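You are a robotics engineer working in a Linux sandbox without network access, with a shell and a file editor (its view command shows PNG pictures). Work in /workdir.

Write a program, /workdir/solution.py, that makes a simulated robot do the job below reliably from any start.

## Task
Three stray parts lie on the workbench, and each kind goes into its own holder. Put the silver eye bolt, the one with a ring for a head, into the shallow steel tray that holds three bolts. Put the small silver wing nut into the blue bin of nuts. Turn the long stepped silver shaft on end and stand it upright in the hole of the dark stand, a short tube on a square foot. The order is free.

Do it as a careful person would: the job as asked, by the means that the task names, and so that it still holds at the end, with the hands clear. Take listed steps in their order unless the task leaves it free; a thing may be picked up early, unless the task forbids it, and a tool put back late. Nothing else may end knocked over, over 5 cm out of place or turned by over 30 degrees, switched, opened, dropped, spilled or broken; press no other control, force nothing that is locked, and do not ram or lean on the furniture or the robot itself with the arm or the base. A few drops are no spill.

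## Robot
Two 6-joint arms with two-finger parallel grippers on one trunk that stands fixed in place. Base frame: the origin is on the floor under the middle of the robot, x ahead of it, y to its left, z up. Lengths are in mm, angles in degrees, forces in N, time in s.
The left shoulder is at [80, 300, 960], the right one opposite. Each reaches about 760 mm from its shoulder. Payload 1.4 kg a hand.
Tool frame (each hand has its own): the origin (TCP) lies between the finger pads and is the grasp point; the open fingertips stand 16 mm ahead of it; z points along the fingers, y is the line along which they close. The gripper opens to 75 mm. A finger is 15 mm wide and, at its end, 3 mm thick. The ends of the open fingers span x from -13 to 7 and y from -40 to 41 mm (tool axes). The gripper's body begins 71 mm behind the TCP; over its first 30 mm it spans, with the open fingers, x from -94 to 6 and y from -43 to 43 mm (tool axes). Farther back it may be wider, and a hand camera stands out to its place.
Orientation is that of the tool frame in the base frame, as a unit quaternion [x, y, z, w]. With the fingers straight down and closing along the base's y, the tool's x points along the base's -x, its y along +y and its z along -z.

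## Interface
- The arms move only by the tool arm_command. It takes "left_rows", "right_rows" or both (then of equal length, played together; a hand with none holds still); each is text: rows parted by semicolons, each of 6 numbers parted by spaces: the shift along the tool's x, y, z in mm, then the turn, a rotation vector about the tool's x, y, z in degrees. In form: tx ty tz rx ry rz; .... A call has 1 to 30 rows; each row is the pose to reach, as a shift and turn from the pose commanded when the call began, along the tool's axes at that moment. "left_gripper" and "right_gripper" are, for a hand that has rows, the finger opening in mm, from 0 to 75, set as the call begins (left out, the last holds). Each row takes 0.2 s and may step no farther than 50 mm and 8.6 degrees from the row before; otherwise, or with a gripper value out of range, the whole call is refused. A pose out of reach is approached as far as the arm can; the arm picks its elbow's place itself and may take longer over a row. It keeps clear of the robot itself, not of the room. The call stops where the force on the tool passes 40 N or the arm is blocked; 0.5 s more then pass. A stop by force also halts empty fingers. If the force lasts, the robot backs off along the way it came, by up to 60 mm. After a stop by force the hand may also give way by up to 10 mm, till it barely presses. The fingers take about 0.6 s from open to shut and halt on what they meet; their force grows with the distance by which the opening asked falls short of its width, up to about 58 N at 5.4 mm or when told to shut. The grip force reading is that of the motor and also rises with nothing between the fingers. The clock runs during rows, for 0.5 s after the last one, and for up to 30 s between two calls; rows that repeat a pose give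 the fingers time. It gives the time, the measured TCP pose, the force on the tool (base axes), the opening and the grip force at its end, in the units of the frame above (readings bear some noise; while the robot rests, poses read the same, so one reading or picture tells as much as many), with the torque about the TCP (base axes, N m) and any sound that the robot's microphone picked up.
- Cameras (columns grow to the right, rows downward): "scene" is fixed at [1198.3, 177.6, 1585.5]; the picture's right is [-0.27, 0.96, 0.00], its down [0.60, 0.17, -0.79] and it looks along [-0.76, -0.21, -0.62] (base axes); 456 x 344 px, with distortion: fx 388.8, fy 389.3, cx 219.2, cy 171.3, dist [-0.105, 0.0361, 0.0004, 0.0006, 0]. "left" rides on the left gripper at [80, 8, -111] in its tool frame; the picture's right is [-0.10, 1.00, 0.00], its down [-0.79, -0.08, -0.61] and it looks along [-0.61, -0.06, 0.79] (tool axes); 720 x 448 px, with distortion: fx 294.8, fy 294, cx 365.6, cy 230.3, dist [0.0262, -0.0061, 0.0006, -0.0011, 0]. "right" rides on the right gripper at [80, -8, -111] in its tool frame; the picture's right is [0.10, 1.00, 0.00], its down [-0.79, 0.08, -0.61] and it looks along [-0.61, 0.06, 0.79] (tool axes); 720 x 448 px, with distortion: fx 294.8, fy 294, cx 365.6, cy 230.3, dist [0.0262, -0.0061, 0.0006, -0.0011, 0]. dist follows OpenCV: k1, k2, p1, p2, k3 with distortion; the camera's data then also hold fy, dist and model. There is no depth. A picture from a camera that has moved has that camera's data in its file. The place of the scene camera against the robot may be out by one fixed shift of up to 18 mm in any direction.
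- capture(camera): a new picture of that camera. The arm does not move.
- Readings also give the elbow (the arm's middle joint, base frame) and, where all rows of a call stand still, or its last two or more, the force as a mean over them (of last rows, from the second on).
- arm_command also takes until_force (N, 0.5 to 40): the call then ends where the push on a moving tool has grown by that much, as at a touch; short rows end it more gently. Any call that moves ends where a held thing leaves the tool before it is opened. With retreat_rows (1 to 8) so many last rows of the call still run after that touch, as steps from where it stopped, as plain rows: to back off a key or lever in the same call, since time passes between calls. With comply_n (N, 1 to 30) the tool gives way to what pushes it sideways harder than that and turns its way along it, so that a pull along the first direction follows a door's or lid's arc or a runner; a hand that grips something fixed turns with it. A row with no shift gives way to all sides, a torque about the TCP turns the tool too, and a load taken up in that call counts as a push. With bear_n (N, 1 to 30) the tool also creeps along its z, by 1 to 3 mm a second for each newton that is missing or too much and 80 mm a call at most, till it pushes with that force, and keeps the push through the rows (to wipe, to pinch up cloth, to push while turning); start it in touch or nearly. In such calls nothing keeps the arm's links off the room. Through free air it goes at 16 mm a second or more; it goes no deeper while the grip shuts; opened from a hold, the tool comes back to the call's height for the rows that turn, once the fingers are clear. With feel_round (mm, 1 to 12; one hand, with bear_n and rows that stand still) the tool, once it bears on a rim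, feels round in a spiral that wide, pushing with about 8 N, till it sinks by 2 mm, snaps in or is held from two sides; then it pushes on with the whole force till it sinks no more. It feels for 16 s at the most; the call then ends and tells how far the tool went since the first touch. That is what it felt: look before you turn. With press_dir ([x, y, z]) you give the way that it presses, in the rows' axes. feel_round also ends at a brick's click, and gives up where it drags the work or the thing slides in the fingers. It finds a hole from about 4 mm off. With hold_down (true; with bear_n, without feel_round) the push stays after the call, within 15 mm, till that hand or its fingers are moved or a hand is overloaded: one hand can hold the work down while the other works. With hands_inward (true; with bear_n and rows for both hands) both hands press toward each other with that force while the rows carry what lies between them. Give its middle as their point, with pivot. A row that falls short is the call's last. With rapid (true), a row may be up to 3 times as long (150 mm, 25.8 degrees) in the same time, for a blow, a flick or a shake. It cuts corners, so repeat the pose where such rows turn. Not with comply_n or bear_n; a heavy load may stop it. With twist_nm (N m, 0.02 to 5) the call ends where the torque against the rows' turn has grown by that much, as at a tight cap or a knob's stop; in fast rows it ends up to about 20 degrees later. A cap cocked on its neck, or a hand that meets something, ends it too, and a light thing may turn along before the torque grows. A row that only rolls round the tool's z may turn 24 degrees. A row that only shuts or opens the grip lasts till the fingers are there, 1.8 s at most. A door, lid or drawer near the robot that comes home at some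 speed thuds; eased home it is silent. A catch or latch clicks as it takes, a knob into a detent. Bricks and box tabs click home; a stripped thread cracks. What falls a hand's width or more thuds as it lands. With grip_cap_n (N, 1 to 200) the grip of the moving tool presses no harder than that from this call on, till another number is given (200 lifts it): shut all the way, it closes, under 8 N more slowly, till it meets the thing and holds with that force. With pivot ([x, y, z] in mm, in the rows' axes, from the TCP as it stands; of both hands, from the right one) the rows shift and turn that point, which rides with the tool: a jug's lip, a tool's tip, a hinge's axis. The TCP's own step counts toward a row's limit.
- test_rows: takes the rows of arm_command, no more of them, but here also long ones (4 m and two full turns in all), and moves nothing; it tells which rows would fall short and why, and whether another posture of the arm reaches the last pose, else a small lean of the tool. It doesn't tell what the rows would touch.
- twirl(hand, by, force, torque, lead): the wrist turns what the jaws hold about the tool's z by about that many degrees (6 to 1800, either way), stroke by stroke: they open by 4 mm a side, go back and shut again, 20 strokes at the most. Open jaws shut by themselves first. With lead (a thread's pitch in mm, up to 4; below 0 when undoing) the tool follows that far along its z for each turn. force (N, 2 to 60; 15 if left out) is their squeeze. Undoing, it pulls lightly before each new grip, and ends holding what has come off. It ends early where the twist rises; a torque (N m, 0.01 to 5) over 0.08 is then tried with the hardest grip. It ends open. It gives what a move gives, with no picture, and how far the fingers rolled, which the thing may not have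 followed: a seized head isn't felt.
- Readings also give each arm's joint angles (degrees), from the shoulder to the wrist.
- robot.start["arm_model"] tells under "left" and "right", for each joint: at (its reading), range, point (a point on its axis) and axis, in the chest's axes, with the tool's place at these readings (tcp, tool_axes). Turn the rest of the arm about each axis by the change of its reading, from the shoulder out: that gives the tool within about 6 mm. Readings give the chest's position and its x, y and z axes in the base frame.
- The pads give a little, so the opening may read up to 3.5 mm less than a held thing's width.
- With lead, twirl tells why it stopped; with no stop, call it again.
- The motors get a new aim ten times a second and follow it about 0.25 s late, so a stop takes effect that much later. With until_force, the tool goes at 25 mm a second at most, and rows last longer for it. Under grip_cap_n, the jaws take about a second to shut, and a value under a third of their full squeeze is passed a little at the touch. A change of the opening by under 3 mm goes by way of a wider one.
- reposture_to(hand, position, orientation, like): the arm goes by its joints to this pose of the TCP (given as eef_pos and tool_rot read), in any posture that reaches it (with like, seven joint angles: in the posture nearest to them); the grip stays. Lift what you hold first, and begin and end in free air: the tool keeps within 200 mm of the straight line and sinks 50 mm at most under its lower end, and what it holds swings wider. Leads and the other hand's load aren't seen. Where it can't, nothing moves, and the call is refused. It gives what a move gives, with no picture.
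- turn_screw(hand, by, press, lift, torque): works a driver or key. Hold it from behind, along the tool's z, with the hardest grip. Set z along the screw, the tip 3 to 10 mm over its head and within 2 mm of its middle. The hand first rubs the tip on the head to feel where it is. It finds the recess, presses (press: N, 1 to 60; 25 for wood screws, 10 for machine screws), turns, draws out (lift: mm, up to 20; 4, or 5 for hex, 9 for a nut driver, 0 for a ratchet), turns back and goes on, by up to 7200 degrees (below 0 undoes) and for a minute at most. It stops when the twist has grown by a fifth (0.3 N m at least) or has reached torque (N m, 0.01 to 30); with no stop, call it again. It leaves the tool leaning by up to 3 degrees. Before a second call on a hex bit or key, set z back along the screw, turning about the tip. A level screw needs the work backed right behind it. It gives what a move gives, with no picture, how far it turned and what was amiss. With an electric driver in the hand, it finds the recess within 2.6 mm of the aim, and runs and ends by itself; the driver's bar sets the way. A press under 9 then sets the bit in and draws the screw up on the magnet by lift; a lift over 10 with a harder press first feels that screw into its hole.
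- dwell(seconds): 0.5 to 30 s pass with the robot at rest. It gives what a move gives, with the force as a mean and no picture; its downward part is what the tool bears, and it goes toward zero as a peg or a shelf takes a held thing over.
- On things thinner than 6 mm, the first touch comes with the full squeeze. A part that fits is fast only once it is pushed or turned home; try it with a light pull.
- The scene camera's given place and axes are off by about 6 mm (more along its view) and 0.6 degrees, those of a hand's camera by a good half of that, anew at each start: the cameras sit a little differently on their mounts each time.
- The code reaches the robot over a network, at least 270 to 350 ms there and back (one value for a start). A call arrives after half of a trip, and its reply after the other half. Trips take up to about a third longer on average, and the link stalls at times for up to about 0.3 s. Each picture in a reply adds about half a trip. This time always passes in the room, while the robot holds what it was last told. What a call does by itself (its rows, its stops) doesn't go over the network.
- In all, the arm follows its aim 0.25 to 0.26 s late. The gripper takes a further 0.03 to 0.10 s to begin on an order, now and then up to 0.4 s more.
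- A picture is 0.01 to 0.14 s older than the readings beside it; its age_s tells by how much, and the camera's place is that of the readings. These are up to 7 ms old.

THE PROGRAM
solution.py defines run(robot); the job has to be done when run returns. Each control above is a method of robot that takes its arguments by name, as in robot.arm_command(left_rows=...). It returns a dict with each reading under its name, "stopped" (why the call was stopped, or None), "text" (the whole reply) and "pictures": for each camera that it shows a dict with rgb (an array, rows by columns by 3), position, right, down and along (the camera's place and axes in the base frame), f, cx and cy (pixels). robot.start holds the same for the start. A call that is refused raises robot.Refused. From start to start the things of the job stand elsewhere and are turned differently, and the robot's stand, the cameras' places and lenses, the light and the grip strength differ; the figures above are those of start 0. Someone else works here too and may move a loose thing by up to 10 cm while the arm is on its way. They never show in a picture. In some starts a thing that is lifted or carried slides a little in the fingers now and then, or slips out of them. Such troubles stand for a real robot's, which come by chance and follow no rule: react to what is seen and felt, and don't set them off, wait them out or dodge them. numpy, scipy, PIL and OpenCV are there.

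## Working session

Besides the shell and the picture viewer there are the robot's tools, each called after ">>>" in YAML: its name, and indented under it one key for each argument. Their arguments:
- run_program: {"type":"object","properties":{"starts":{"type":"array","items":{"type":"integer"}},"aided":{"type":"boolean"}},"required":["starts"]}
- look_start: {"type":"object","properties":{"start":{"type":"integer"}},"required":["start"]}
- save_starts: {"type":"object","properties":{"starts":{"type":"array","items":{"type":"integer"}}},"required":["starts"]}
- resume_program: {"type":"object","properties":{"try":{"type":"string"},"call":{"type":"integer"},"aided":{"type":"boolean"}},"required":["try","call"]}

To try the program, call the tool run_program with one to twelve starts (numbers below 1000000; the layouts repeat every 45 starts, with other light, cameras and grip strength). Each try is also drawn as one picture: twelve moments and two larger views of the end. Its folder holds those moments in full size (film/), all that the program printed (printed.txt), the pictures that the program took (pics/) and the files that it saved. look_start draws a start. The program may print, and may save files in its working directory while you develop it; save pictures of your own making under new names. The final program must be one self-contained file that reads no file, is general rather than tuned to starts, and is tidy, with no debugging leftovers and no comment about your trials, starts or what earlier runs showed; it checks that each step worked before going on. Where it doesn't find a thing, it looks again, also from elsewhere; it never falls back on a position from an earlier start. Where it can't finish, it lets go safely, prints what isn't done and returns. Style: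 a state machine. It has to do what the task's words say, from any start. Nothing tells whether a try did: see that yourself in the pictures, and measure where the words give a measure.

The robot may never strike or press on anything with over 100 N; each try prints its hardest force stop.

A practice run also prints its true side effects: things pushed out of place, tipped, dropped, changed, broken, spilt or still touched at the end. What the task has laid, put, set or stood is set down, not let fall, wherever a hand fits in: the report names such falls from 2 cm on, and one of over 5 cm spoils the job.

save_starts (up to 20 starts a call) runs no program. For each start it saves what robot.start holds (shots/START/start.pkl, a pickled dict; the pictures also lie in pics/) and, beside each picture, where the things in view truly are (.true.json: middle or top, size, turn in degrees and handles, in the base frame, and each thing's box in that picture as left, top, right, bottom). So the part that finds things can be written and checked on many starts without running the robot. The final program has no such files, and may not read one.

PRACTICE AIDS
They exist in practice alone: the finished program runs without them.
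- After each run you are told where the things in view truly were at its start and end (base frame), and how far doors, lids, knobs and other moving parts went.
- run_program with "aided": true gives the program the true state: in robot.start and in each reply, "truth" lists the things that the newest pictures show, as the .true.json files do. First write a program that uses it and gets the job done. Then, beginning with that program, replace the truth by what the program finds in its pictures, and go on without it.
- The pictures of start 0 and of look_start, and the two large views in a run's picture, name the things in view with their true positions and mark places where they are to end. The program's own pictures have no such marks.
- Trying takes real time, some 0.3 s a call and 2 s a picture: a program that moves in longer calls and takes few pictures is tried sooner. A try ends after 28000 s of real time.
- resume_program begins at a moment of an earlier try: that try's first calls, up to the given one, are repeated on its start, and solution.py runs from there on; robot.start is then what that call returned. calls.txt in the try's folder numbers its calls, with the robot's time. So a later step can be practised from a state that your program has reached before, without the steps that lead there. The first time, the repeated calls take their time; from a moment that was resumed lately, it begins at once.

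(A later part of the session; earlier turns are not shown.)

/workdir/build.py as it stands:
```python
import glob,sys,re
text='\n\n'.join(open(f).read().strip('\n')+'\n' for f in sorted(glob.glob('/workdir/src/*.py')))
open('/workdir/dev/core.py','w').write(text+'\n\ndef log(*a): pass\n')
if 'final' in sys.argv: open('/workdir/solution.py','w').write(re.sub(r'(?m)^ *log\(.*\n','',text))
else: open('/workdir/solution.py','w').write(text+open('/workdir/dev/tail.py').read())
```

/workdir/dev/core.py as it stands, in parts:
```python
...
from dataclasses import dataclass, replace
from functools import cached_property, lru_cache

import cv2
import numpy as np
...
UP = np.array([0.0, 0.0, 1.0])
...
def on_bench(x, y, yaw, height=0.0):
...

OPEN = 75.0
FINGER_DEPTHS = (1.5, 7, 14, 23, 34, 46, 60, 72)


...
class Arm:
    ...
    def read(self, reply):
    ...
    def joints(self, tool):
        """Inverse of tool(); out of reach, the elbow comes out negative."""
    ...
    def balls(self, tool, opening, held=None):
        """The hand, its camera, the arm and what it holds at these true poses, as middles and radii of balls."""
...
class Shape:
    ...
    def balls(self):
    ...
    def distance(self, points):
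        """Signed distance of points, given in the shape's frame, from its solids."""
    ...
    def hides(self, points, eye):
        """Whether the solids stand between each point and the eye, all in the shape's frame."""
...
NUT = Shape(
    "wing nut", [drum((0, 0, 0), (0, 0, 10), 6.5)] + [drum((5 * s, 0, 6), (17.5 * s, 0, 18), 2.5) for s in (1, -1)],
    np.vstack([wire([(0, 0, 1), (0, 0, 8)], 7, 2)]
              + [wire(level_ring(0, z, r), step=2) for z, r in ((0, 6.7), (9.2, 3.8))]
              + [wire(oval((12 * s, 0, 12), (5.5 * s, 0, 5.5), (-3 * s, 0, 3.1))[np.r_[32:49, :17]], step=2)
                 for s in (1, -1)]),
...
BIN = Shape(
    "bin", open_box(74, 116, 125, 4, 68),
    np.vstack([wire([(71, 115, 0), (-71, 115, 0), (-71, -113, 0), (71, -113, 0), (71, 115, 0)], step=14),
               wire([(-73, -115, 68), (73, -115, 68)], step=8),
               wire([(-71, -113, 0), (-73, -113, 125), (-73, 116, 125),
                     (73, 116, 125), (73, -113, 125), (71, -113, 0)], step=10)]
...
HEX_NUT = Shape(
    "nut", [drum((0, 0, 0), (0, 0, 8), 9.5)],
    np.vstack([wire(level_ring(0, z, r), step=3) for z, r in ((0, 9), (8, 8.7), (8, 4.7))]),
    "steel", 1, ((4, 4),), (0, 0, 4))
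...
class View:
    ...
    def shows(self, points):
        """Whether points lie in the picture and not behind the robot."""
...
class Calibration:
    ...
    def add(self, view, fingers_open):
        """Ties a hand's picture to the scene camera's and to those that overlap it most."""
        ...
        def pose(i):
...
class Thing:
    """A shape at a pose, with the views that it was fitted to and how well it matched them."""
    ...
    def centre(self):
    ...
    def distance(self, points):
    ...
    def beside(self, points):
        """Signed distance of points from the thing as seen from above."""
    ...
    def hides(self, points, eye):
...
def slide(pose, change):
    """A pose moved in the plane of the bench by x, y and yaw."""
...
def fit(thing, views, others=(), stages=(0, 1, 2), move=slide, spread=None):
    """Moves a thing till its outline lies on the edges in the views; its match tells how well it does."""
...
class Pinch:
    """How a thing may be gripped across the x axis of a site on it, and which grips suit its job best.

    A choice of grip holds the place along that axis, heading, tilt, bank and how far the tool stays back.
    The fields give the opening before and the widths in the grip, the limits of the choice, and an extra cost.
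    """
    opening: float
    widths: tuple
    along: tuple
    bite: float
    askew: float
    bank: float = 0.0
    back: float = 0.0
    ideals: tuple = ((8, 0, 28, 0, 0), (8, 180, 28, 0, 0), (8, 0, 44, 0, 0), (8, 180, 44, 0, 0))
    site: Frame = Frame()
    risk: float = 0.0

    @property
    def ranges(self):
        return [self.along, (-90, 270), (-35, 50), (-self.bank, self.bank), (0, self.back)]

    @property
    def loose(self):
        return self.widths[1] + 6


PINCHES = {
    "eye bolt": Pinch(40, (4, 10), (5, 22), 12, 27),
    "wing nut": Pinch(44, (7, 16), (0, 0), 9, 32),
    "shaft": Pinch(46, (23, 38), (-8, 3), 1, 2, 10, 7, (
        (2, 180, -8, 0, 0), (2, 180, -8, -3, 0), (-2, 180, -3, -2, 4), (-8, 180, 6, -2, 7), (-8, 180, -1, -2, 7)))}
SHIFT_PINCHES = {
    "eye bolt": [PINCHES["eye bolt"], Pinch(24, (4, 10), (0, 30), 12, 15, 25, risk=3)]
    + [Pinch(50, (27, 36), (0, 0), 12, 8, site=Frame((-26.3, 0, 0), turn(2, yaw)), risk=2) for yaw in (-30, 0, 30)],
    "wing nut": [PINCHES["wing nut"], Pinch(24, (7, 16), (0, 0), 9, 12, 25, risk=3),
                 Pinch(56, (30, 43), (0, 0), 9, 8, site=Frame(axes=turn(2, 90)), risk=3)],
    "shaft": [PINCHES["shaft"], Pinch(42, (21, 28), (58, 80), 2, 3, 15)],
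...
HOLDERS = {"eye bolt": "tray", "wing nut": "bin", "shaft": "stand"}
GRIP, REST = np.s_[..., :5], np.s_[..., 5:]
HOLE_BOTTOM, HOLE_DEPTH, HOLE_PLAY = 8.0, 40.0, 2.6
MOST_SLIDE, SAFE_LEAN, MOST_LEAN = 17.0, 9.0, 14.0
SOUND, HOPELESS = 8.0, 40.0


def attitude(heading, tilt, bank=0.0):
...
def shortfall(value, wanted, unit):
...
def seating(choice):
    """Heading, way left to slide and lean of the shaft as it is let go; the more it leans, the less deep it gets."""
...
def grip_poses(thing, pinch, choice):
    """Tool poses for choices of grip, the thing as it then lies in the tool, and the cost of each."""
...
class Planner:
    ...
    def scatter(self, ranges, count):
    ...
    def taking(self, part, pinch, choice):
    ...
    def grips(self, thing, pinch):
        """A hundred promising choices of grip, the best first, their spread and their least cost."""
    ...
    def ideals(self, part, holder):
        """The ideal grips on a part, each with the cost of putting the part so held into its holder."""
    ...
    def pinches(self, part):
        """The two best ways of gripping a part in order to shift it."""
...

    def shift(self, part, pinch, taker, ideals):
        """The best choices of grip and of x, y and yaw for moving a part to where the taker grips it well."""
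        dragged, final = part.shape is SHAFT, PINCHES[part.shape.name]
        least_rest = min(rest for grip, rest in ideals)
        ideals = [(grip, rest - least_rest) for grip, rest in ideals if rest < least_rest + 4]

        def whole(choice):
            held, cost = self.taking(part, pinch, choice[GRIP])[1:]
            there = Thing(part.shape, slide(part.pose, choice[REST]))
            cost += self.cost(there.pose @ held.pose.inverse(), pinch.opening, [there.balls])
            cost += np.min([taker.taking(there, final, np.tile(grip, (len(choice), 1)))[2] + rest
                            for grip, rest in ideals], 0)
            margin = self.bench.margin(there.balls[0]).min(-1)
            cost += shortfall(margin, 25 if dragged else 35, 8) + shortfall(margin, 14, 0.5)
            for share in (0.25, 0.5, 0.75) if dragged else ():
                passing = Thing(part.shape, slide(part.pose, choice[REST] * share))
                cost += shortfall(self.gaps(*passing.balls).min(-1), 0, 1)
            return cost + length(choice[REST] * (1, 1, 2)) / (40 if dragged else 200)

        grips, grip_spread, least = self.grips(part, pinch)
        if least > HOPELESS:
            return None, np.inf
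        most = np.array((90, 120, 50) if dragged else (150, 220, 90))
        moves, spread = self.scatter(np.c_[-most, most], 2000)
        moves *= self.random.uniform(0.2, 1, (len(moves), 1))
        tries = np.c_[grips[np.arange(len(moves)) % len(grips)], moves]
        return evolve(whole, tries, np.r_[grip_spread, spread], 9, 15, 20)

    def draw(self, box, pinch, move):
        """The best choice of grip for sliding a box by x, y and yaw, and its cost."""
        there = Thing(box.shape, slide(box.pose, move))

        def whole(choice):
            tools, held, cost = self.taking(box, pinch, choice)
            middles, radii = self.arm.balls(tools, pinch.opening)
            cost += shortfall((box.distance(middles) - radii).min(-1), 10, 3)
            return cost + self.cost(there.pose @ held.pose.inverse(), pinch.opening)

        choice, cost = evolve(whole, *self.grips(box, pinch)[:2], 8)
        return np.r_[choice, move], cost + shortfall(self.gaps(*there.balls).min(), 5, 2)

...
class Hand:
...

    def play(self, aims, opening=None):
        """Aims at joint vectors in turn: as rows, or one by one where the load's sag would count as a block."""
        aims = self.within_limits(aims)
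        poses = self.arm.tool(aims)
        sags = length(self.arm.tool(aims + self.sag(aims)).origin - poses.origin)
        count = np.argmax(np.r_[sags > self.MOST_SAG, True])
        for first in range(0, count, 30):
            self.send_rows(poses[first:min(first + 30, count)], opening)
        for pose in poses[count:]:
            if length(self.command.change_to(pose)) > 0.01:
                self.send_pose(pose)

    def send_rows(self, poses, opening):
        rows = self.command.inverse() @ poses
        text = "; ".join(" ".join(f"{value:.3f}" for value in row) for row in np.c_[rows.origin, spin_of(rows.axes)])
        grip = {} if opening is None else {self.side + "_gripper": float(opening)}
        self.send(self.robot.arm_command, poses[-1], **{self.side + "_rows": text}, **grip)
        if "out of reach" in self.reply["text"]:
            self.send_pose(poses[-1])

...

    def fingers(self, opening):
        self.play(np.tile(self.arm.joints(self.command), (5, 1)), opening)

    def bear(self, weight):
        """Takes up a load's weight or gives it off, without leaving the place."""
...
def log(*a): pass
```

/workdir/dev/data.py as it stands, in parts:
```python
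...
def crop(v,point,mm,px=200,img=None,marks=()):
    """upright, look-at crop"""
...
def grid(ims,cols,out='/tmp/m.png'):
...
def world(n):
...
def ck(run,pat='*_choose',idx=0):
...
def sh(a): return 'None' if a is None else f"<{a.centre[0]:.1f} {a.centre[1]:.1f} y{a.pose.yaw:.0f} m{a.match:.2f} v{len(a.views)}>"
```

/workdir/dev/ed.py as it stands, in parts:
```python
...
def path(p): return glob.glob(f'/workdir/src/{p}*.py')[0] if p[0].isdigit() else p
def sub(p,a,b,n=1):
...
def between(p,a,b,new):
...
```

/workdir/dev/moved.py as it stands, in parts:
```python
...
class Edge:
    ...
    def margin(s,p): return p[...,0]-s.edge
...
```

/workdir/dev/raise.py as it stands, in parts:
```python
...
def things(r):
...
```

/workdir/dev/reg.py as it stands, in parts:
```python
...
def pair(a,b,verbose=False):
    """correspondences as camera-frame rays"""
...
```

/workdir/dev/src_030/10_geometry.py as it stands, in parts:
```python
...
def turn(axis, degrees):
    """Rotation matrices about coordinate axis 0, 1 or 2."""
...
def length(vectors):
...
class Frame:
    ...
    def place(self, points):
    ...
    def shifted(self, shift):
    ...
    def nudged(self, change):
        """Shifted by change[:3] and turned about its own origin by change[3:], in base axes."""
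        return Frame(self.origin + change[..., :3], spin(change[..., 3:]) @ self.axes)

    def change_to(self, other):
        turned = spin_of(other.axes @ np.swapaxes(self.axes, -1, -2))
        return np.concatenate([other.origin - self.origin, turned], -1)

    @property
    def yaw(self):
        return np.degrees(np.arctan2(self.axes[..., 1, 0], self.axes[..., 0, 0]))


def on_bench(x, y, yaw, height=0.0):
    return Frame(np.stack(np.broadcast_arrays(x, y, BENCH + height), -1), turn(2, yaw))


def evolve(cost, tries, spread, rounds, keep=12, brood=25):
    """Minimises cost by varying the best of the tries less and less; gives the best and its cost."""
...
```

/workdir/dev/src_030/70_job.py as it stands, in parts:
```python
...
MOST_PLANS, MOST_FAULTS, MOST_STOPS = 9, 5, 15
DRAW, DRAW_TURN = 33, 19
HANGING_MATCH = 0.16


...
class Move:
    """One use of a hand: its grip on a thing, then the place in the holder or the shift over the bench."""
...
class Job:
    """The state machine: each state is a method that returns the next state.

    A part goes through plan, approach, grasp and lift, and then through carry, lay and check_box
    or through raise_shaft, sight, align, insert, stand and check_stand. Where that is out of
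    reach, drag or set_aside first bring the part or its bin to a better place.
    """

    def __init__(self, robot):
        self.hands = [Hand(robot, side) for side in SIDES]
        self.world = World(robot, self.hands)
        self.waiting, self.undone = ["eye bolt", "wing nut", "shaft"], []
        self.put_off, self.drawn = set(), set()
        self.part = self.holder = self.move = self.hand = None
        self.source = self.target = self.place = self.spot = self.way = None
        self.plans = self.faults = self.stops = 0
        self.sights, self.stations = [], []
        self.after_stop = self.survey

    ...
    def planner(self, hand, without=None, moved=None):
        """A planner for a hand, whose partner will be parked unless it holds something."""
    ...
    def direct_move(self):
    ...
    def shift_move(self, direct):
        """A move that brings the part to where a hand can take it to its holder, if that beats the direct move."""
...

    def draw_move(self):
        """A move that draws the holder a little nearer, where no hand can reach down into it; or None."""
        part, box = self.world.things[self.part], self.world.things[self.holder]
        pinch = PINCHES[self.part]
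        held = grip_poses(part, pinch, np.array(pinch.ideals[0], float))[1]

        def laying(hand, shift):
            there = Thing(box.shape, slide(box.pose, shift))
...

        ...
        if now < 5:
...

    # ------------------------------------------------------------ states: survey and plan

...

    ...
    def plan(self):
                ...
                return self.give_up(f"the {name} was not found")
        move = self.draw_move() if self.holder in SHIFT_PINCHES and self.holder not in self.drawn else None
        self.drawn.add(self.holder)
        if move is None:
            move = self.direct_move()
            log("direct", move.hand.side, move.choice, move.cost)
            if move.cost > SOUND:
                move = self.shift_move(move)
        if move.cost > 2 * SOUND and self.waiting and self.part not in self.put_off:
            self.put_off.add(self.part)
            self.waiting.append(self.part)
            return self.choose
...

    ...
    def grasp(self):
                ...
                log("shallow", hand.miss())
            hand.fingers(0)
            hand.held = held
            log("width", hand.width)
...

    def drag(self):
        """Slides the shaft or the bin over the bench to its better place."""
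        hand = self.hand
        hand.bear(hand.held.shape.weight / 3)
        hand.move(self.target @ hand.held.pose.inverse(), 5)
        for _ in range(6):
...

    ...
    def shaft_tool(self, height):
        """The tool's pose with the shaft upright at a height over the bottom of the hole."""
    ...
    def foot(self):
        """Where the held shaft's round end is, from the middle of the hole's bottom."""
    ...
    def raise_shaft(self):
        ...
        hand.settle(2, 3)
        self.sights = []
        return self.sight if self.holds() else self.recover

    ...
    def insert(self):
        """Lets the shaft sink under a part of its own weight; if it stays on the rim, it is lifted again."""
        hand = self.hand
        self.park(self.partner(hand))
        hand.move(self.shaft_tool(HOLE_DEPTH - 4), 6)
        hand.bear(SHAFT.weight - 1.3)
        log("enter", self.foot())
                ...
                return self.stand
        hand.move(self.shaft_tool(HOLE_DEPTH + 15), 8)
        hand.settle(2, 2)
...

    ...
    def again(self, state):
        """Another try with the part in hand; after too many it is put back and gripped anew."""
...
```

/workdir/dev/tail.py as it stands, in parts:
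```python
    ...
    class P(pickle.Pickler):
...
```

View /tmp/m.png

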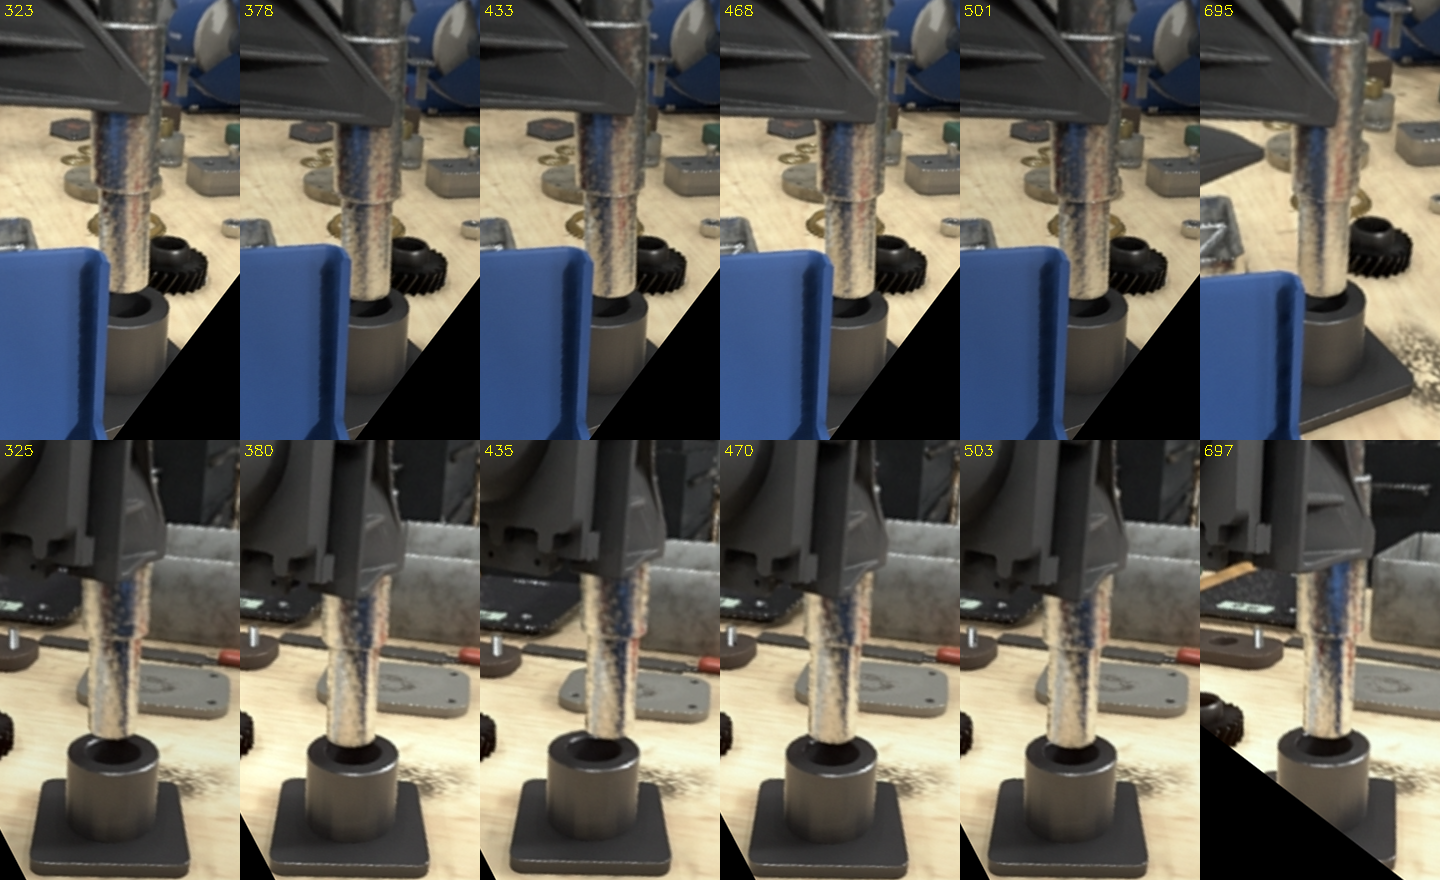

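```bash
cd /workdir && cat dev/ed.py && cat src/10_geometry.py | sed -n '/def evolve/,/^def [a-df-z]/p' && dev/py - <<'E'
from ed import sub
# gentler squeeze
sub('60','''    def play(self, aims, opening=None):
''','''    def play(self, aims, opening=None, force=FULL_FORCE):
''')
sub('60','''            self.send_rows(poses[first:min(first + 30, count)], opening)''','''            self.send_rows(poses[first:min(first + 30, count)], opening, force)''')
sub('60','''    def send_rows(self, poses, opening):''','''    def send_rows(self, poses, opening, force):''')
sub('60','''{self.side + "_gripper": float(opening)}''','''{self.side + "_gripper": float(opening), "grip_cap_n": force}''')
sub('60','''    def fingers(self, opening):
        self.play(np.tile(self.arm.joints(self.command), (5, 1)), opening)''','''    def fingers(self, opening, force=FULL_FORCE):
        self.play(np.tile(self.arm.joints(self.command), (5, 1)), opening, force)''')
sub('20','''OPEN = 75.0
''','''OPEN = 75.0
LIGHT_FORCE, FULL_FORCE = 12.0, 200.0
''')
sub('50','''    The fields give the opening before and the widths in the grip, the limits of the choice, and an extra cost.
''','''    The fields give the opening before and the widths in the grip, the limits of the choice, and an extra cost
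    for a risky grip, which is also made lightly, lest it flick the thing away.
''')
sub('50','''    @property
    def loose(self):
        return self.widths[1] + 6
''','''    @property
    def loose(self):
        return self.widths[1] + 6

    @property
    def force(self):
        return LIGHT_FORCE if self.risk else FULL_FORCE
''')
sub('70','''            hand.fingers(0)
''','''            hand.fingers(0, move.pinch.force)
''')
# lead
sub('70','''        self.source = self.target = self.place = self.spot = self.way = None
''','''        self.source = self.target = self.place = self.spot = self.way = self.lead = None
''')
sub('70','''        self.sights = []
        return self.sight''','''        self.sights, self.lead = [], turn(2, seating(self.place)[0]) @ (-LEAD, 0, 0)
        return self.sight''')
sub('70','''        """Lets the shaft sink under a part of its own weight; if it stays on the rim, it is lifted again."""
''','''        """Lets the shaft sink under a part of its own weight; if it stays on the rim, it is lifted again.

        The aim leads by what the foot swings back as the wrist gives way, and shuns a side where it stayed.
        """
''')
sub('70','''        hand.move(self.shaft_tool(HOLE_DEPTH - 4), 6)''','''        hand.move(self.shaft_tool(HOLE_DEPTH - 4).shifted(self.lead), 6)''')
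sub('70','''        hand.move(self.shaft_tool(HOLE_DEPTH + 15), 8)''','''        self.lead -= np.clip(self.foot() * (0.3, 0.3, 0), -1, 1)
        hand.move(self.shaft_tool(HOLE_DEPTH + 15), 8)''')
sub('70','''HANGING_MATCH = 0.16
''','''HANGING_MATCH, LEAD = 0.16, 1.3
''')
# bin draw
s=open('/workdir/src/70_job.py').read()
a=s.index('    def draw_move(self):'); b=s.index('    # ------------------------------------------------------------ states: survey and plan')
s=s[:a]+'''    def bin_trouble(self, box):
        """How much harder it gets to grip the part, or to lay it into the bin, with the bin at this place."""
        part, pinch = self.world.things[self.part], PINCHES[self.part]
        planners = [self.planner(hand, self.part, box) for hand in self.hands]
        held = grip_poses(part, pinch, np.array(pinch.ideals[0], float))[1]
        laying = min(planner.place(held, box)[1] for planner in planners) if self.holder == "bin" else 0
        return laying + max(min(planner.grip_cost(part) for planner in planners) - SOUND, 0)

    def draw_move(self):
        """A move that draws the bin a little nearer or out of the part's way, where that is worth it; or None."""
        box = self.world.things["bin"]
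        now = self.bin_trouble(box)
        if now < WORTH_A_DRAW:
            return None
        planners = {hand: self.planner(hand, "bin") for hand in self.hands}
        nearest = min(planners.values(), key=lambda planner: length(planner.arm.base - box.centre))
        shifts = [(shift, cost + self.bin_trouble(Thing(BIN, slide(box.pose, shift))))
                  for shift, cost in nearest.draws(box) if cost < SOUND]
        moves = []
        for shift, trouble in sorted(shifts, key=lambda pair: pair[1])[:3]:
            for hand, pinch in product(self.hands, SHIFT_PINCHES["bin"]):
                choice, cost = planners[hand].draw(box, pinch, shift)
                moves.append(Move(choice, trouble + cost / 2, hand, pinch, "bin"))
        log("draw", now, *[f"{shift.round()}:{trouble:.1f}" for shift, trouble in shifts], *[move.cost for move in moves])
        return min((move for move in moves if move.cost + 2 < now), key=lambda move: move.cost, default=None)

'''+s[b:]
open('/workdir/src/70_job.py','w').write(s)
sub('70','''        move = self.draw_move() if self.holder in SHIFT_PINCHES and self.holder not in self.drawn else None
        self.drawn.add(self.holder)
        if move is None:
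            move = self.direct_move()
            log("direct", move.hand.side, move.choice, move.cost)
            if move.cost > SOUND:
                move = self.shift_move(move)
''','''        move = self.direct_move()
        log("direct", move.hand.side, move.choice, move.cost)
        if move.cost > SOUND:
            move = self.shift_move(move)
        if move.cost > WORTH_A_DRAW and self.part != "shaft" and "bin" in self.world.things and not self.drawn:
            move = self.draw_move() or move
''')
sub('70','''        self.put_off, self.drawn = set(), set()''','''        self.put_off, self.drawn = set(), False''')
sub('70','''        hand = self.hand
        hand.bear(hand.held.shape.weight / 3)''','''        hand = self.hand
        self.drawn |= hand.held.shape is BIN
        hand.bear(hand.held.shape.weight / 3)''')
sub('70','''DRAW, DRAW_TURN = 33, 19
''','''WORTH_A_DRAW = 5
''')
sub('70','''reach, drag or set_aside first bring the part or its bin to a better place.''','''reach, drag or set_aside first bring the part or the bin to a better place.''')
sub('50','''SOUND, HOPELESS = 8.0, 40.0
''','''SOUND, HOPELESS = 8.0, 40.0
DRAW, DRAW_TURN = 33.0, 19.0
''')
sub('50','''    def shift(self, part, pinch, taker, ideals):''','''    def grip_cost(self, part):
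        """The cost of the best grip that would shift a part."""
        pinch = self.pinches(part)[0]
        return evolve(lambda choice: self.taking(part, pinch, choice)[2], *self.grips(part, pinch)[:2], 5)[1]

    def shift(self, part, pinch, taker, ideals):''')
sub('50','''    def draw(self, box, pinch, move):''','''    def draws(self, box):
        """Small moves of a box by x, y and yaw, each with a cost for its turn and for the room that it takes."""
        def room(move):
            poses = slide(box.pose, np.outer((0.5, 1), move))
            gaps = [Thing(box.shape, poses).distance(thing.balls[0]) - thing.balls[1]
                    for thing in self.obstacles if thing.shape is not HEX_NUT]
            return min(np.hstack(gaps).min(), self.bench.margin(Thing(box.shape, poses).balls[0]).min() + 10)

        toward = (self.arm.base - box.centre) * (1, 1, 0)
        moves = [turn(2, bearing) @ toward * DRAW / length(toward) + yaw * UP
                 for bearing, yaw in product(range(0, 360, 60), (-DRAW_TURN, 0, DRAW_TURN))]
        wanted = min(room(np.zeros(3)), 8)
        return [(move, shortfall(room(move), wanted, 2) + abs(move[2]) / 20) for move in moves]

    def draw(self, box, pinch, move):''')
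sub('50','''        return np.r_[choice, move], cost + shortfall(self.gaps(*there.balls).min(), 5, 2)''','''        return np.r_[choice, move], cost''')
sub('00','''from functools import cached_property, lru_cache
''','''from functools import cached_property, lru_cache
from itertools import product
''')
E
python build.py; ls runs/031_start44/ck runs/031_start91/ck | tr '\n' ' '
```

```text
import glob
def path(p): return glob.glob(f'/workdir/src/{p}*.py')[0] if p[0].isdigit() else p
def sub(p,a,b,n=1):
    p=path(p); s=open(p).read(); assert a in s,(p,a); open(p,'w').write(s.replace(a,b) if n==0 else s.replace(a,b,n))
def between(p,a,b,new):
    p=path(p); s=open(p).read(); i=s.index(a); j=s.index(b,i) if b else len(s); open(p,'w').write(s[:i]+new+s[j:])
def evolve(cost, tries, spread, rounds, keep=12, brood=25):
    """Minimises cost by varying the best of the tries less and less; gives the best and its cost."""
    random = np.random.default_rng(len(tries))
    costs = cost(tries)
    for shrink in 0.65 ** np.arange(rounds):
        best = np.argsort(costs)[:keep]
        young = np.repeat(tries[best], brood, 0)
        steps = random.standard_normal(young.shape) * spread * shrink
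        young = young + steps * random.uniform(0.2, 1.2, (len(young), 1))
        tries, costs = np.vstack([tries[best], young]), np.r_[costs[best], cost(young)]
    return tries[costs.argmin()], costs.min()
runs/031_start44/ck: 022_choose.pkl 022_plan.pkl 023_approach.pkl 025_grasp.pkl 036_look_for.pkl 042_plan.pkl 043_choose.pkl 043_plan.pkl 044_approach.pkl 046_grasp.pkl 052_lift.pkl 053_carry.pkl 057_lay.pkl 067_check_box.pkl 069_choose.pkl 069_plan.pkl 070_approach.pkl 073_grasp.pkl 084_drag.pkl 088_let_lie.pkl 096_plan.pkl 097_approach.pkl 099_grasp.pkl 105_lift.pkl 107_raise_shaft.pkl 133_sight.pkl 139_align.pkl 163_insert.pkl 184_stand.pkl 189_check_stand.pkl 193_choose.pkl 193_plan.pkl 194_choose.pkl 194_finish.pkl a140206940898192.npz a140206940899920.npz a140206940903088.npz a140206940904912.npz a140206940906640.npz a140206940911056.npz a140206940911248.npz a140206940912880.npz a140206941799792.npz a140206941799984.npz a140206941800176.npz a140206941801232.npz a140206941801616.npz a140206941801712.npz a140206941802000.npz a140206941802768.npz a140206941803152.npz a140206941803440.npz a140206941806320.npz a140206941807952.npz a140206941808048.npz a140206941809296.npz a140206941809392.npz a140206941811312.npz a140206941813520.npz a140206977697040.npz a140206977698192.npz a140206977698576.npz a140206977699344.npz a140206977700016.npz a140206977701072.npz a140206977701168.npz a140206977701840.npz a140206977702416.npz a140206977702896.npz a140206977703280.npz a140206977703376.npz a140206977703760.npz a140206977704048.npz a140206977704432.npz a140206977705776.npz a140206977710096.npz a140206977710288.npz a140207020540144.npz a140207020540336.npz a140207020540624.npz a140207020541392.npz a140207020543408.npz a140207020545136.npz a140207020547632.npz a140207020548400.npz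 a140207020550512.npz a140207020550800.npz a140207020551856.npz a140207020552240.npz a140207020553584.npz a140207020555888.npz a140207020967280.npz a140207020967568.npz a140207020967856.npz a140207020969680.npz a140207020969968.npz a140207020972176.npz a140207020972560.npz a140207020973232.npz a140207020973328.npz a140207020974384.npz a140207020974864.npz a140207020976496.npz a140207020976976.npz a140207020978128.npz a140207020978416.npz a140207020978608.npz a140207020979472.npz a140207021441264.npz a140207021443568.npz a140207021444816.npz a140207021446352.npz a140207021446832.npz a140207021447024.npz a140207021447216.npz a140207021449616.npz a140207021452976.npz a140207021453264.npz a140207021453456.npz a140207021453936.npz a140207021454128.npz a140207021454512.npz a140207021454800.npz a140207021455472.npz a140207021456912.npz a140207021457008.npz a140207021474128.npz a140207021475472.npz a140207021476240.npz a140207021479600.npz a140207021479696.npz a140207021482576.npz a140207021482672.npz a140207021483440.npz a140207021484880.npz a140207021485552.npz a140207021485936.npz a140207021486032.npz a140207021488432.npz a140207021489008.npz a140207022782768.npz a140207023084368.npz a140207023085136.npz a140207023085424.npz a140207023086480.npz a140207023086768.npz a140207023087440.npz a140207023087920.npz a140207023090128.npz a140207023090224.npz a140207023090512.npz a140207023091280.npz a140207023091952.npz a140207023095600.npz  runs/031_start91/ck: 022_choose.pkl 022_plan.pkl 023_approach.pkl 025_grasp.pkl 035_lift.pkl 036_carry.pkl 039_lay.pkl 048_check_box.pkl 050_choose.pkl 050_plan.pkl 051_approach.pkl 054_grasp.pkl 066_look_for.pkl 071_plan.pkl 072_choose.pkl 072_plan.pkl 073_approach.pkl 076_grasp.pkl 084_drag.pkl 088_let_lie.pkl 096_plan.pkl 097_approach.pkl 099_grasp.pkl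 107_lift.pkl 109_raise_shaft.pkl 139_sight.pkl 145_align.pkl 152_insert.pkl 165_stand.pkl 170_check_stand.pkl 174_choose.pkl 174_plan.pkl 175_approach.pkl 178_grasp.pkl 187_look_for.pkl 214_check_box.pkl 248_choose.pkl 248_finish.pkl a140041796125488.npz a140041796126448.npz a140041796126544.npz a140041796128272.npz a140041796129712.npz a140041796133072.npz a140041796135472.npz a140041796137488.npz a140041796139792.npz a140041796140080.npz a140041796420976.npz a140041796423184.npz a140041796425392.npz a140041796427408.npz a140041796429040.npz a140041797420976.npz a140041797421840.npz a140041797422608.npz a140041797423568.npz a140041797424144.npz a140041797424432.npz a140041797424528.npz a140041797427024.npz a140041797427888.npz a140041797429136.npz a140041797430288.npz a140041797431536.npz a140041797433648.npz a140041797433840.npz a140041797845232.npz a140041797845712.npz a140041797847728.npz a140041797848304.npz a140041797849360.npz a140041797850416.npz a140041797850704.npz a140041797852912.npz a140041797854160.npz a140041797854736.npz a140041797856656.npz a140041797856944.npz a140041797857136.npz a140041797859056.npz a140041797859824.npz a140041798566704.npz a140041798567088.npz a140041798568336.npz a140041798569872.npz a140041798570736.npz a140041798571792.npz a140041798572080.npz a140041798572272.npz a140041798572944.npz a140041798574000.npz a140041798574288.npz a140041798574768.npz a140041798574960.npz a140041798575344.npz a140041798575824.npz a140041798576976.npz a140041798577072.npz a140041798577264.npz a140041798579664.npz a140041798579952.npz a140041798580624.npz a140041798580816.npz a140041798581968.npz a140041799483824.npz a140041799484112.npz a140041799484976.npz a140041799485072.npz a140041799485264.npz a140041799486032.npz a140041799486320.npz a140041799486800.npz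 a140041799487280.npz a140041799487376.npz a140041799487568.npz a140041799487856.npz a140041799489200.npz a140041799489296.npz a140041799492080.npz a140041799492176.npz a140041799492848.npz a140041799493328.npz a140041799494096.npz a140041799495536.npz a140041799495824.npz a140041799496784.npz a140041799497648.npz a140041799498032.npz a140041799499472.npz a140041835561680.npz a140041835561872.npz a140041835562736.npz a140041835563024.npz a140041835563216.npz a140041835563696.npz a140041835563792.npz a140041835564656.npz a140041835565712.npz a140041835565904.npz a140041835566480.npz a140041835566576.npz a140041835568016.npz a140041835568880.npz a140041835569168.npz a140041835569264.npz a140041835570512.npz a140041835570608.npz a140041835573008.npz a140041835573200.npz a140041835573296.npz a140041835574064.npz a140041835574160.npz a140041835575120.npz a140041835575504.npz a140041835575600.npz a140041835575888.npz a140041835576272.npz a140041878602160.npz a140041878606000.npz a140041878607728.npz a140041878608496.npz a140041878610224.npz a140041878610320.npz a140041878611280.npz a140041878612432.npz a140041878612624.npz a140041878612816.npz a140041878615024.npz a140041878615216.npz a140041878615504.npz a140041878617712.npz a140041879028336.npz a140041879028624.npz a140041879029488.npz a140041879030448.npz a140041879030736.npz a140041879031120.npz a140041879031792.npz a140041879034288.npz a140041879034672.npz a140041879034960.npz a140041879036784.npz a140041879036976.npz a140041879038800.npz a140041879039664.npz a140041879040432.npz a140041879388400.npz a140041879389072.npz a140041879389840.npz a140041879390416.npz a140041879390608.npz a140041879392144.npz a140041879392912.npz a140041879394448.npz a140041879394544.npz a140041879394832.npz a140041879395120.npz a140041879395792.npz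 a140041879397136.npz a140041879398288.npz a140041879399632.npz a140041879400304.npz a140041879401552.npz a140041879401840.npz a140041879403568.npz a140041879504336.npz a140041879504432.npz a140041879504816.npz a140041879506352.npz a140041879506544.npz a140041879506928.npz a140041879507312.npz a140041879508080.npz a140041879508272.npz a140041879509328.npz a140041879510864.npz a140041879512016.npz a140041879513456.npz a140041879516720.npz a140041879517104.npz a140041879517776.npz a140041879518736.npz a140041880762672.npz a140041881061968.npz a140041881062256.npz a140041881064272.npz a140041881065040.npz a140041881065328.npz a140041881066384.npz a140041881067056.npz a140041881067152.npz a140041881067344.npz a140041881068400.npz a140041881070128.npz a140041881071568.npz a140041881072624.npz a140041881072816.npz a140041881073200.npz 
```

```bash
cd /workdir && cat > dev/drawtest.py <<'E'
from data import *
import core
def lg(*a):
    if a[0] in('draw','direct','shift'): print('  ',*[f'{x:.1f}' if isinstance(x,float) else x for x in a])
core.log=lg
for run,pat in zip(sys.argv[1::2],sys.argv[2::2]):
    j=ck(run,pat); j.drawn=False; print(run,pat,j.part,{k:sh(t) for k,t in j.world.things.items() if k in('bin',j.part)}); t=time.time()
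    m=j.draw_move(); print(' ->',m and (m.hand.side,m.choice,round(m.cost,1)),round(time.time()-t))
    if m:
        b=j.world.things['bin']; b.pose=slide(b.pose,m.choice[REST]); d=j.direct_move(); print('   after: direct',d.hand.side,d.cost)
        if d.cost>SOUND: j.shift_move(d)
E
(dev/py dev/drawtest.py 031_start44 042_plan 031_start44 193_plan > /tmp/a.txt 2>&1 & dev/py dev/drawtest.py 031_start91 071_plan 029_start71 $(ls runs/029_start71/ck | grep choose | sed -n 2p | sed 's/_choose.pkl/_plan/') > /tmp/b.txt 2>&1; wait); cat /tmp/a.txt /tmp/b.txt; df -h /workdir | tail -1
```

```text
031_start44 042_plan eye bolt {'bin': '<578.5 -211.2 y135 m0.43 v8>', 'eye bolt': '<703.2 -33.7 y30 m0.38 v2>'}
   draw 97.2 [-11. -31.  19.]:19.2 [ 21. -25. -19.]:5.7 [ 21. -25.   0.]:44.7 [ 21. -25.  19.]:12.9 [ 33.   6. -19.]:49.1 [33.  6.  0.]:97.2 [33.  6. 19.]:98.2 [ 11.  31. -19.]:98.2 [11. 31.  0.]:97.2 [11. 31. 19.]:98.2 [-21.  25.  19.]:91.9 11.2 260.8 518.7 5.8 5.7 6.0 108.7 440.2 617.7 12.9 12.9 23.9 49.5 277.5 596.5 19.2 19.2 22.9
 -> ('right', array([ 91.5, 180.1,  13.7,  -0.1,   0. ,  21.1, -25.4, -19. ]), np.float64(5.7)) 17
   after: direct left inf
   shift left 0.9 left None inf
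   shift right 7.9 left None inf
031_start44 193_plan eye bolt {'bin': '<578.5 -211.2 y135 m0.43 v8>', 'eye bolt': '<703.2 -33.7 y30 m0.38 v2>'}
   draw 97.2 [-11. -31.  19.]:18.7 [ 21. -25. -19.]:5.5 [ 21. -25.   0.]:44.5 [ 21. -25.  19.]:12.2 [ 33.   6. -19.]:49.0 [33.  6.  0.]:97.2 [33.  6. 19.]:98.2 [ 11.  31. -19.]:98.2 [11. 31.  0.]:97.2 [11. 31. 19.]:98.2 [-21.  25.  19.]:90.8 11.5 263.6 520.9 5.5 5.5 5.7 110.0 440.4 654.9 12.2 12.3 21.9 53.5 280.1 597.3 18.7 18.7 22.3
 -> ('right', array([ 86.1, 179.9,  13.7,  -0.1,   0. ,  21.1, -25.4, -19. ]), np.float64(5.5)) 17
   after: direct left inf
   shift left 0.9 left None inf
   shift right 8.0 left None inf
031_start91 071_plan wing nut {'bin': '<604.6 -234.3 y-92 m0.43 v8>', 'wing nut': '<643.5 -140.2 y20 m0.28 v3>'}
   draw 24.2 [-13. -30.   0.]:8.0 [ 20. -26. -19.]:6.3 [ 20. -26.   0.]:0.1 [ 20. -26.  19.]:2.4 [33.  4.  0.]:49.1 [33.  4. 19.]:88.6 408.1 255.6 4.9 687.5 0.1 0.2 333.7 339.7 106.3 966.0 2.5 2.4 487.0 146.5 8.9 234.2 6.3 6.4
 -> ('right', array([-97.5,  -0.1,  17.4,   0. ,   0. ,  19.8, -26.4,   0. ]), np.float64(0.1)) 24
   after: direct right 5.570426047882808
029_start71 081_plan wing nut {'bin': '<734.5 -138.3 y-175 m0.44 v8>', 'wing nut': '<566.0 -5.4 y170 m0.32 v5>'}
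   draw 31.5 [-32.  -8. -19.]:11.1 [-32.  -8.   0.]:12.9 [-32.  -8.  19.]:6.8 [ -9. -32. -19.]:14.6 [ -9. -32.   0.]:18.5 [ -9. -32.  19.]:10.5 [ 23. -24. -19.]:65.9 [ 23. -24.   0.]:59.6 [ 32.   8. -19.]:68.4 [ 9. 32.  0.]:51.1 [-23.  24. -19.]:17.3 [-23.  24.   0.]:16.5 [-23.  24.  19.]:16.1 446.3 17.1 278.4 8.7 672.4 1167.2 482.2 23.1 305.3 14.5 741.1 1242.8 307.3 136.1 456.1 12.3 61.8 384.7
 -> ('right', array([ 18.4, 179.8,  58.4,  -3.4,   0. , -32.1,  -7.7,  19. ]), np.float64(8.7)) 29
   after: direct right 6.494664294331498
/dev/vda        252G   17G   65G  21% /
```

```bash
cd /workdir && dev/py - <<'E'
from ed import sub,between
between('50','    def grips(self, thing, pinch):','    def ideals(','''    def grips(self, thing, pinch):
        """A hundred promising choices of grip, the best first, their spread and their least cost."""
        def cost(choice):
            return self.taking(thing, pinch, choice)[2]

        tries, spread = self.scatter(pinch.ranges, 4000)
        tries[:, 1] = np.round(tries[:, 1] / 180) * 180 + self.random.normal(0, pinch.askew, len(tries))
        spread[1] = pinch.askew / 2
        tries = tries[np.argsort(cost(tries))[:90]]
        best, least = evolve(cost, tries, spread, 5, 8)
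        return np.vstack([np.tile(best, (10, 1)), tries]), spread, least

''')
between('50','    def grip_cost(self, part):','    def shift(self','')
sub('70','''        return laying + max(min(planner.grip_cost(part) for planner in planners) - SOUND, 0)''','''        gripping = min(planner.grips(part, way)[2] for planner, way in product(planners, SHIFT_PINCHES[self.part]))
        return laying + max(gripping - SOUND, 0)''')
E
python build.py; (dev/py dev/drawtest.py 031_start44 042_plan  > /tmp/a.txt 2>&1 & dev/py dev/drawtest.py 031_start91 071_plan  > /tmp/b.txt 2>&1; wait); cat /tmp/a.txt /tmp/b.txt
cat > dev/moved2.py <<'E'
from data import *
from multiprocessing import Pool
import core
RUNS=[os.path.basename(d) for d in sorted(glob.glob('/workdir/runs/02[789]*')+glob.glob('/workdir/runs/031*'))]
def chain(j):
    out=[]
    for step in range(4):
        m=j.direct_move(); d=m.cost
        if m.cost>SOUND: m=j.shift_move(m)
        if m.cost>WORTH_A_DRAW and not j.drawn: m=j.draw_move() or m
        kind='direct' if m.to_holder else 'draw' if m.name=='bin' else 'shift'
        out.append(f'{kind}:{m.cost:.0f}')
        if m.to_holder or m.cost>HOPELESS: break
        t=j.world.things[m.name]; j.world.things[m.name]=Thing(t.shape,slide(t.pose,m.choice[REST])); j.drawn|=m.name=='bin'
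    return out
def one(run):
    cv2.setNumThreads(1)
    j=ck(run,'*_plan',0); rng=np.random.default_rng(len(run)+int(run.split('start')[1])); T0=dict(j.world.things); res=[]; n=0
    for name in ('eye bolt','wing nut'):
        k=0
        while k<8:
            a=rng.uniform(0,2*np.pi); d=rng.uniform(50,100); mv=np.array([d*np.cos(a),d*np.sin(a),rng.uniform(-16,16)]); P=T0[name]; ok=True
            for s in (.25,.5,.75,1):
                t=Thing(P.shape,slide(P.pose,mv*s)); b,r=t.balls
                if min((o.distance(b)-r).min() for kk,o in T0.items() if kk!=name)<5 or j.world.bench.margin(b[None]).min()<12: ok=False
            if not ok: continue
            k+=1; j.world.things={**T0,name:t}; j.part=name; j.holder=HOLDERS[name]; j.drawn=False
            g=1e9
            for h in j.hands:
                for p in SHIFT_PINCHES[name]:
                    if g>6: g=min(g,j.planner(h,name).grips(t,p)[2])
            if g>6:
                gaps={kk[:5]:round(float((o.distance(b)-r).min())) for kk,o in T0.items() if kk!=name}
                print(run,name[:4],t.centre[:2],'y%.0f'%t.pose.yaw,'d%.0f'%min(length((t.centre-h.arm.base)[:2]) for h in j.hands),{a:b for a,b in gaps.items() if b<45},'g%.0f'%g,*chain(j),flush=True)
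if __name__=='__main__':
    print(len(RUNS)*16,'cases')
    with Pool(2) as P: P.map(one,RUNS,1)
E
nohup dev/py dev/moved2.py > /tmp/moved2.txt 2>&1 &
```

```text
031_start44 042_plan eye bolt {'bin': '<578.5 -211.2 y135 m0.43 v8>', 'eye bolt': '<703.2 -33.7 y30 m0.38 v2>'}
   draw 46.4 [-11. -31.  19.]:9.3 [ 21. -25. -19.]:5.8 [ 21. -25.   0.]:9.2 [ 21. -25.  19.]:9.3 [ 33.   6. -19.]:21.8 [33.  6.  0.]:67.0 [33.  6. 19.]:49.7 [ 11.  31. -19.]:98.2 [11. 31.  0.]:97.2 [11. 31. 19.]:73.7 [-21.  25.  19.]:36.0 12.8 260.8 515.1 5.9 5.8 6.1 24.1 847.3 1357.2 9.2 9.2 9.8 37.7 267.7 523.9 9.3 9.4 13.0
 -> ('right', array([ 91.5, 180.1,  13.7,  -0.1,   0. ,  21.1, -25.4, -19. ]), np.float64(5.8)) 20
   after: direct left inf
   shift left 0.9 right [  0.   -6.2  50.7   0.    0.  -87.7  75.  -29.2] 17.3
   shift right 7.9 right [   0.     8.8   51.5    0.     0.  -165.5 -142.    87.1] 119.3
031_start91 071_plan wing nut {'bin': '<604.6 -234.3 y-92 m0.43 v8>', 'wing nut': '<643.5 -140.2 y20 m0.28 v3>'}
   draw 24.2 [-13. -30.   0.]:8.0 [ 20. -26. -19.]:6.3 [ 20. -26.   0.]:0.1 [ 20. -26.  19.]:1.9 [33.  4.  0.]:49.1 [33.  4. 19.]:88.6 406.0 253.5 4.9 687.5 0.1 0.2 335.5 336.2 104.7 965.5 2.0 2.0 487.4 148.4 8.8 232.4 6.3 6.4
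 -> ('right', array([-97.5,  -0.1,  17.4,   0. ,   0. ,  19.8, -26.4,   0. ]), np.float64(0.1)) 23
   after: direct right 5.604930523654234
```

```bash
sleep 560; cat /tmp/moved2.txt
```

```text
560 cases
027_start107 eye  [638.3  56.9] y50 d627 {'bin': 22} g11 shift:13 direct:3
027_start55 wing [508.1 -77.7] y7 d500 {'bin': 6} g8 direct:8
027_start152 eye  [644.3  57.9] y49 d632 {'bin': 24} g13 draw:0 shift:6 direct:4
027_start55 wing [640.9 -63.4] y-16 d627 {'bin': 17} g11 shift:12 direct:1
027_start56 wing [669.5 117.5] y167 d636 {'tray': 25} g10 shift:12 direct:1
027_start57 wing [544.8 -18.9] y-171 d561 {'bin': 13} g8 shift:9 direct:1
027_start56 wing [672.8 129.3] y178 d636 {'tray': 13} g27 shift:29 direct:0
027_start57 wing [531.9 -13.9] y-163 d552 {'bin': 15} g14 draw:1 direct:2
027_start56 wing [663. 120.] y-170 d629 {'tray': 23} g7 shift:8 direct:1
027_start64 eye  [677.9  82.2] y-62 d655 {'stand': 32, 'wing ': 17} g6 direct:10
027_start59 wing [665.  -48.1] y77 d655 {'bin': 15} g36 draw:0 shift:6 direct:0
027_start64 wing [737.8  42. ] y-162 d725 {'stand': 16} g81 direct:inf
027_start59 wing [668.9 -25.7] y92 d668 {'bin': 38} g6 shift:7 direct:0
027_start64 wing [708.9  91.3] y-150 d682 {} g7 shift:11 direct:2
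027_start59 wing [649.5 -59.6] y98 d637 {'bin': 9} g12 shift:16 direct:0
027_start64 wing [740.1  69.1] y-165 d718 {'stand': 43} g50 direct:inf
028_start60 eye  [ 669.5 -102.4] y-96 d641 {'bin': 30, 'stand': 19} g12 shift:16 direct:1
027_start73 wing [688.4  11.3] y-142 d692 {} g19 draw:8 shift:19 direct:2
028_start60 wing [665.5  70.9] y43 d647 {'stand': 33, 'tray': 17} g12 shift:14 direct:0
028_start60 wing [643.8  31.7] y49 d642 {'stand': 7} g11 shift:12 direct:0
027_start73 wing [669.6  34.4] y-130 d665 {} g14 direct:16
028_start61 eye  [684.7 -64.5] y-110 d667 {} g10 shift:13 direct:2
027_start73 wing [691.3  61.6] y-129 d675 {} g16 shift:22 direct:3
028_start63 wing [670.3  45.4] y111 d661 {'stand': 35, 'eye b': 43} g12 shift:15 direct:2
028_start61 eye  [ 645.5 -112.6] y-89 d615 {'bin': 12} g16 draw:3 shift:12 direct:3
028_start61 wing [722.3 -37.8] y-179 d712 {} g29 shift:34 direct:2
028_start63 wing [703.7  92.4] y107 d676 {'stand': 10, 'tray': 41} g18 shift:21 direct:2
```

```bash
cd /workdir && cat dev/ff2.py | head -40; dev/py - <<'E'
from data import *
import core
j=ck('031_start91','248_choose'); w=j.world
p=np.array([647.,-160,867]); V=[v for v in w.views[-32:] if v.arm is not None and v.shows(p[None])[0] and not w.things['bin'].hides(p[None],v.camera.origin)[0] or (v.arm is not None and v.shows(p[None])[0] and v.camera.origin[1]>-165)]
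print(len(V),sh(w.things['bin']))
n=Thing(NUT,on_bench(647,-160,20))
print(w.things['bin'].beside(n.balls[0]).round())
for v in V: print(v.camera.origin,sh(fit(n,[v])),sh(fit(n,[v],[w.things['bin']])),sh(fit(w.things['bin'],[v])))
grid([crop(v,p,110,240) for v in V[:12]],6)
E
```

```text
from data import *
import core
core.log=lambda *a: print('  ',*[sh(x) if isinstance(x,Thing) else (f'{x:.2f}' if isinstance(x,(float,np.floating)) else x) for x in a]) if a[0]!='search' else None
for r in sys.argv[1:]:
    j=ck(r,'*_choose',0); w=j.world; views=w.views[:9]; w.things={}; print(r)
    for n in ('bin','stand','tray','shaft'): print(n,end=''); w.search(n,views)
15 <604.6 -234.3 y-92 m0.43 v8>
[-2. -2. -2. -2. -2. -2. -2. -1. -1.  1.  3.  5.  1.  3. -2.  5. -2.  2.  2.  2. -1.  8.  1.  9.  4. -0.  2.  4.  5.  6.  6.  7.  8.  8.  9.  9.]
[ 463.1 -120.8  976.5] <651.3 -172.1 y8 m0.18 v1> <635.2 -151.7 y44 m0.15 v1> <604.6 -234.3 y-92 m0.00 v0>
[ 481.  -151.  1094.2] <647.1 -158.9 y5 m0.31 v1> <647.1 -159.0 y5 m0.34 v1> <604.0 -237.7 y-92 m0.64 v1>
[ 376.  -144.7  995.1] <647.5 -158.2 y19 m0.32 v1> <647.4 -159.8 y13 m0.37 v1> <607.6 -237.7 y-92 m0.48 v1>
[ 308.4  309.1 1134.9] <648.7 -158.8 y15 m0.36 v1> <648.6 -158.6 y15 m0.36 v1> <607.2 -239.8 y-90 m0.47 v1>
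[ 324.3  188.2 1129.1] <648.1 -158.9 y15 m0.29 v1> <648.0 -158.8 y15 m0.29 v1> <607.7 -239.6 y-91 m0.49 v1>
[ 490.2  345.7 1154.9] <648.5 -160.5 y23 m0.24 v1> <649.3 -161.6 y24 m0.24 v1> <602.4 -229.4 y-92 m0.17 v1>
[ 419.3 -103.2 1136.2] <647.7 -158.6 y26 m0.28 v1> <647.9 -158.6 y26 m0.38 v1> <603.7 -234.8 y-92 m0.57 v1>
[ 547.1 -154.6 1117.5] <644.8 -156.7 y22 m0.32 v1> <644.9 -156.8 y22 m0.31 v1> <606.3 -232.5 y-92 m0.47 v1>
[ 484.8 -152.6 1040.2] <647.2 -158.5 y18 m0.35 v1> <647.1 -158.5 y19 m0.42 v1> <603.2 -234.9 y-92 m0.65 v1>
[ 330.3 -159.4 1024.1] <644.0 -168.5 y34 m0.12 v1> <643.5 -158.7 y3 m0.22 v1> <608.3 -239.2 y-91 m0.57 v1>
[659.4  75.7 989.5] <648.7 -158.2 y8 m0.34 v1> <648.7 -158.2 y9 m0.34 v1> <608.1 -236.7 y-90 m0.47 v1>
[ 314.   309.1 1130.8] <648.4 -158.7 y15 m0.35 v1> <648.1 -158.8 y16 m0.30 v1> <608.6 -239.1 y-92 m0.49 v1>
[ 323.6  192.7 1128.1] <648.3 -159.5 y20 m0.28 v1> <648.2 -159.1 y16 m0.29 v1> <607.2 -238.9 y-91 m0.49 v1>
[ 487.6  346.2 1155.4] <648.1 -159.8 y23 m0.25 v1> <648.8 -160.2 y14 m0.25 v1> <592.4 -230.4 y-89 m0.11 v1>
[ 420.5 -102.5 1136.4] <647.7 -158.5 y26 m0.25 v1> <647.8 -158.6 y31 m0.33 v1> <603.7 -234.7 y-92 m0.56 v1>
```

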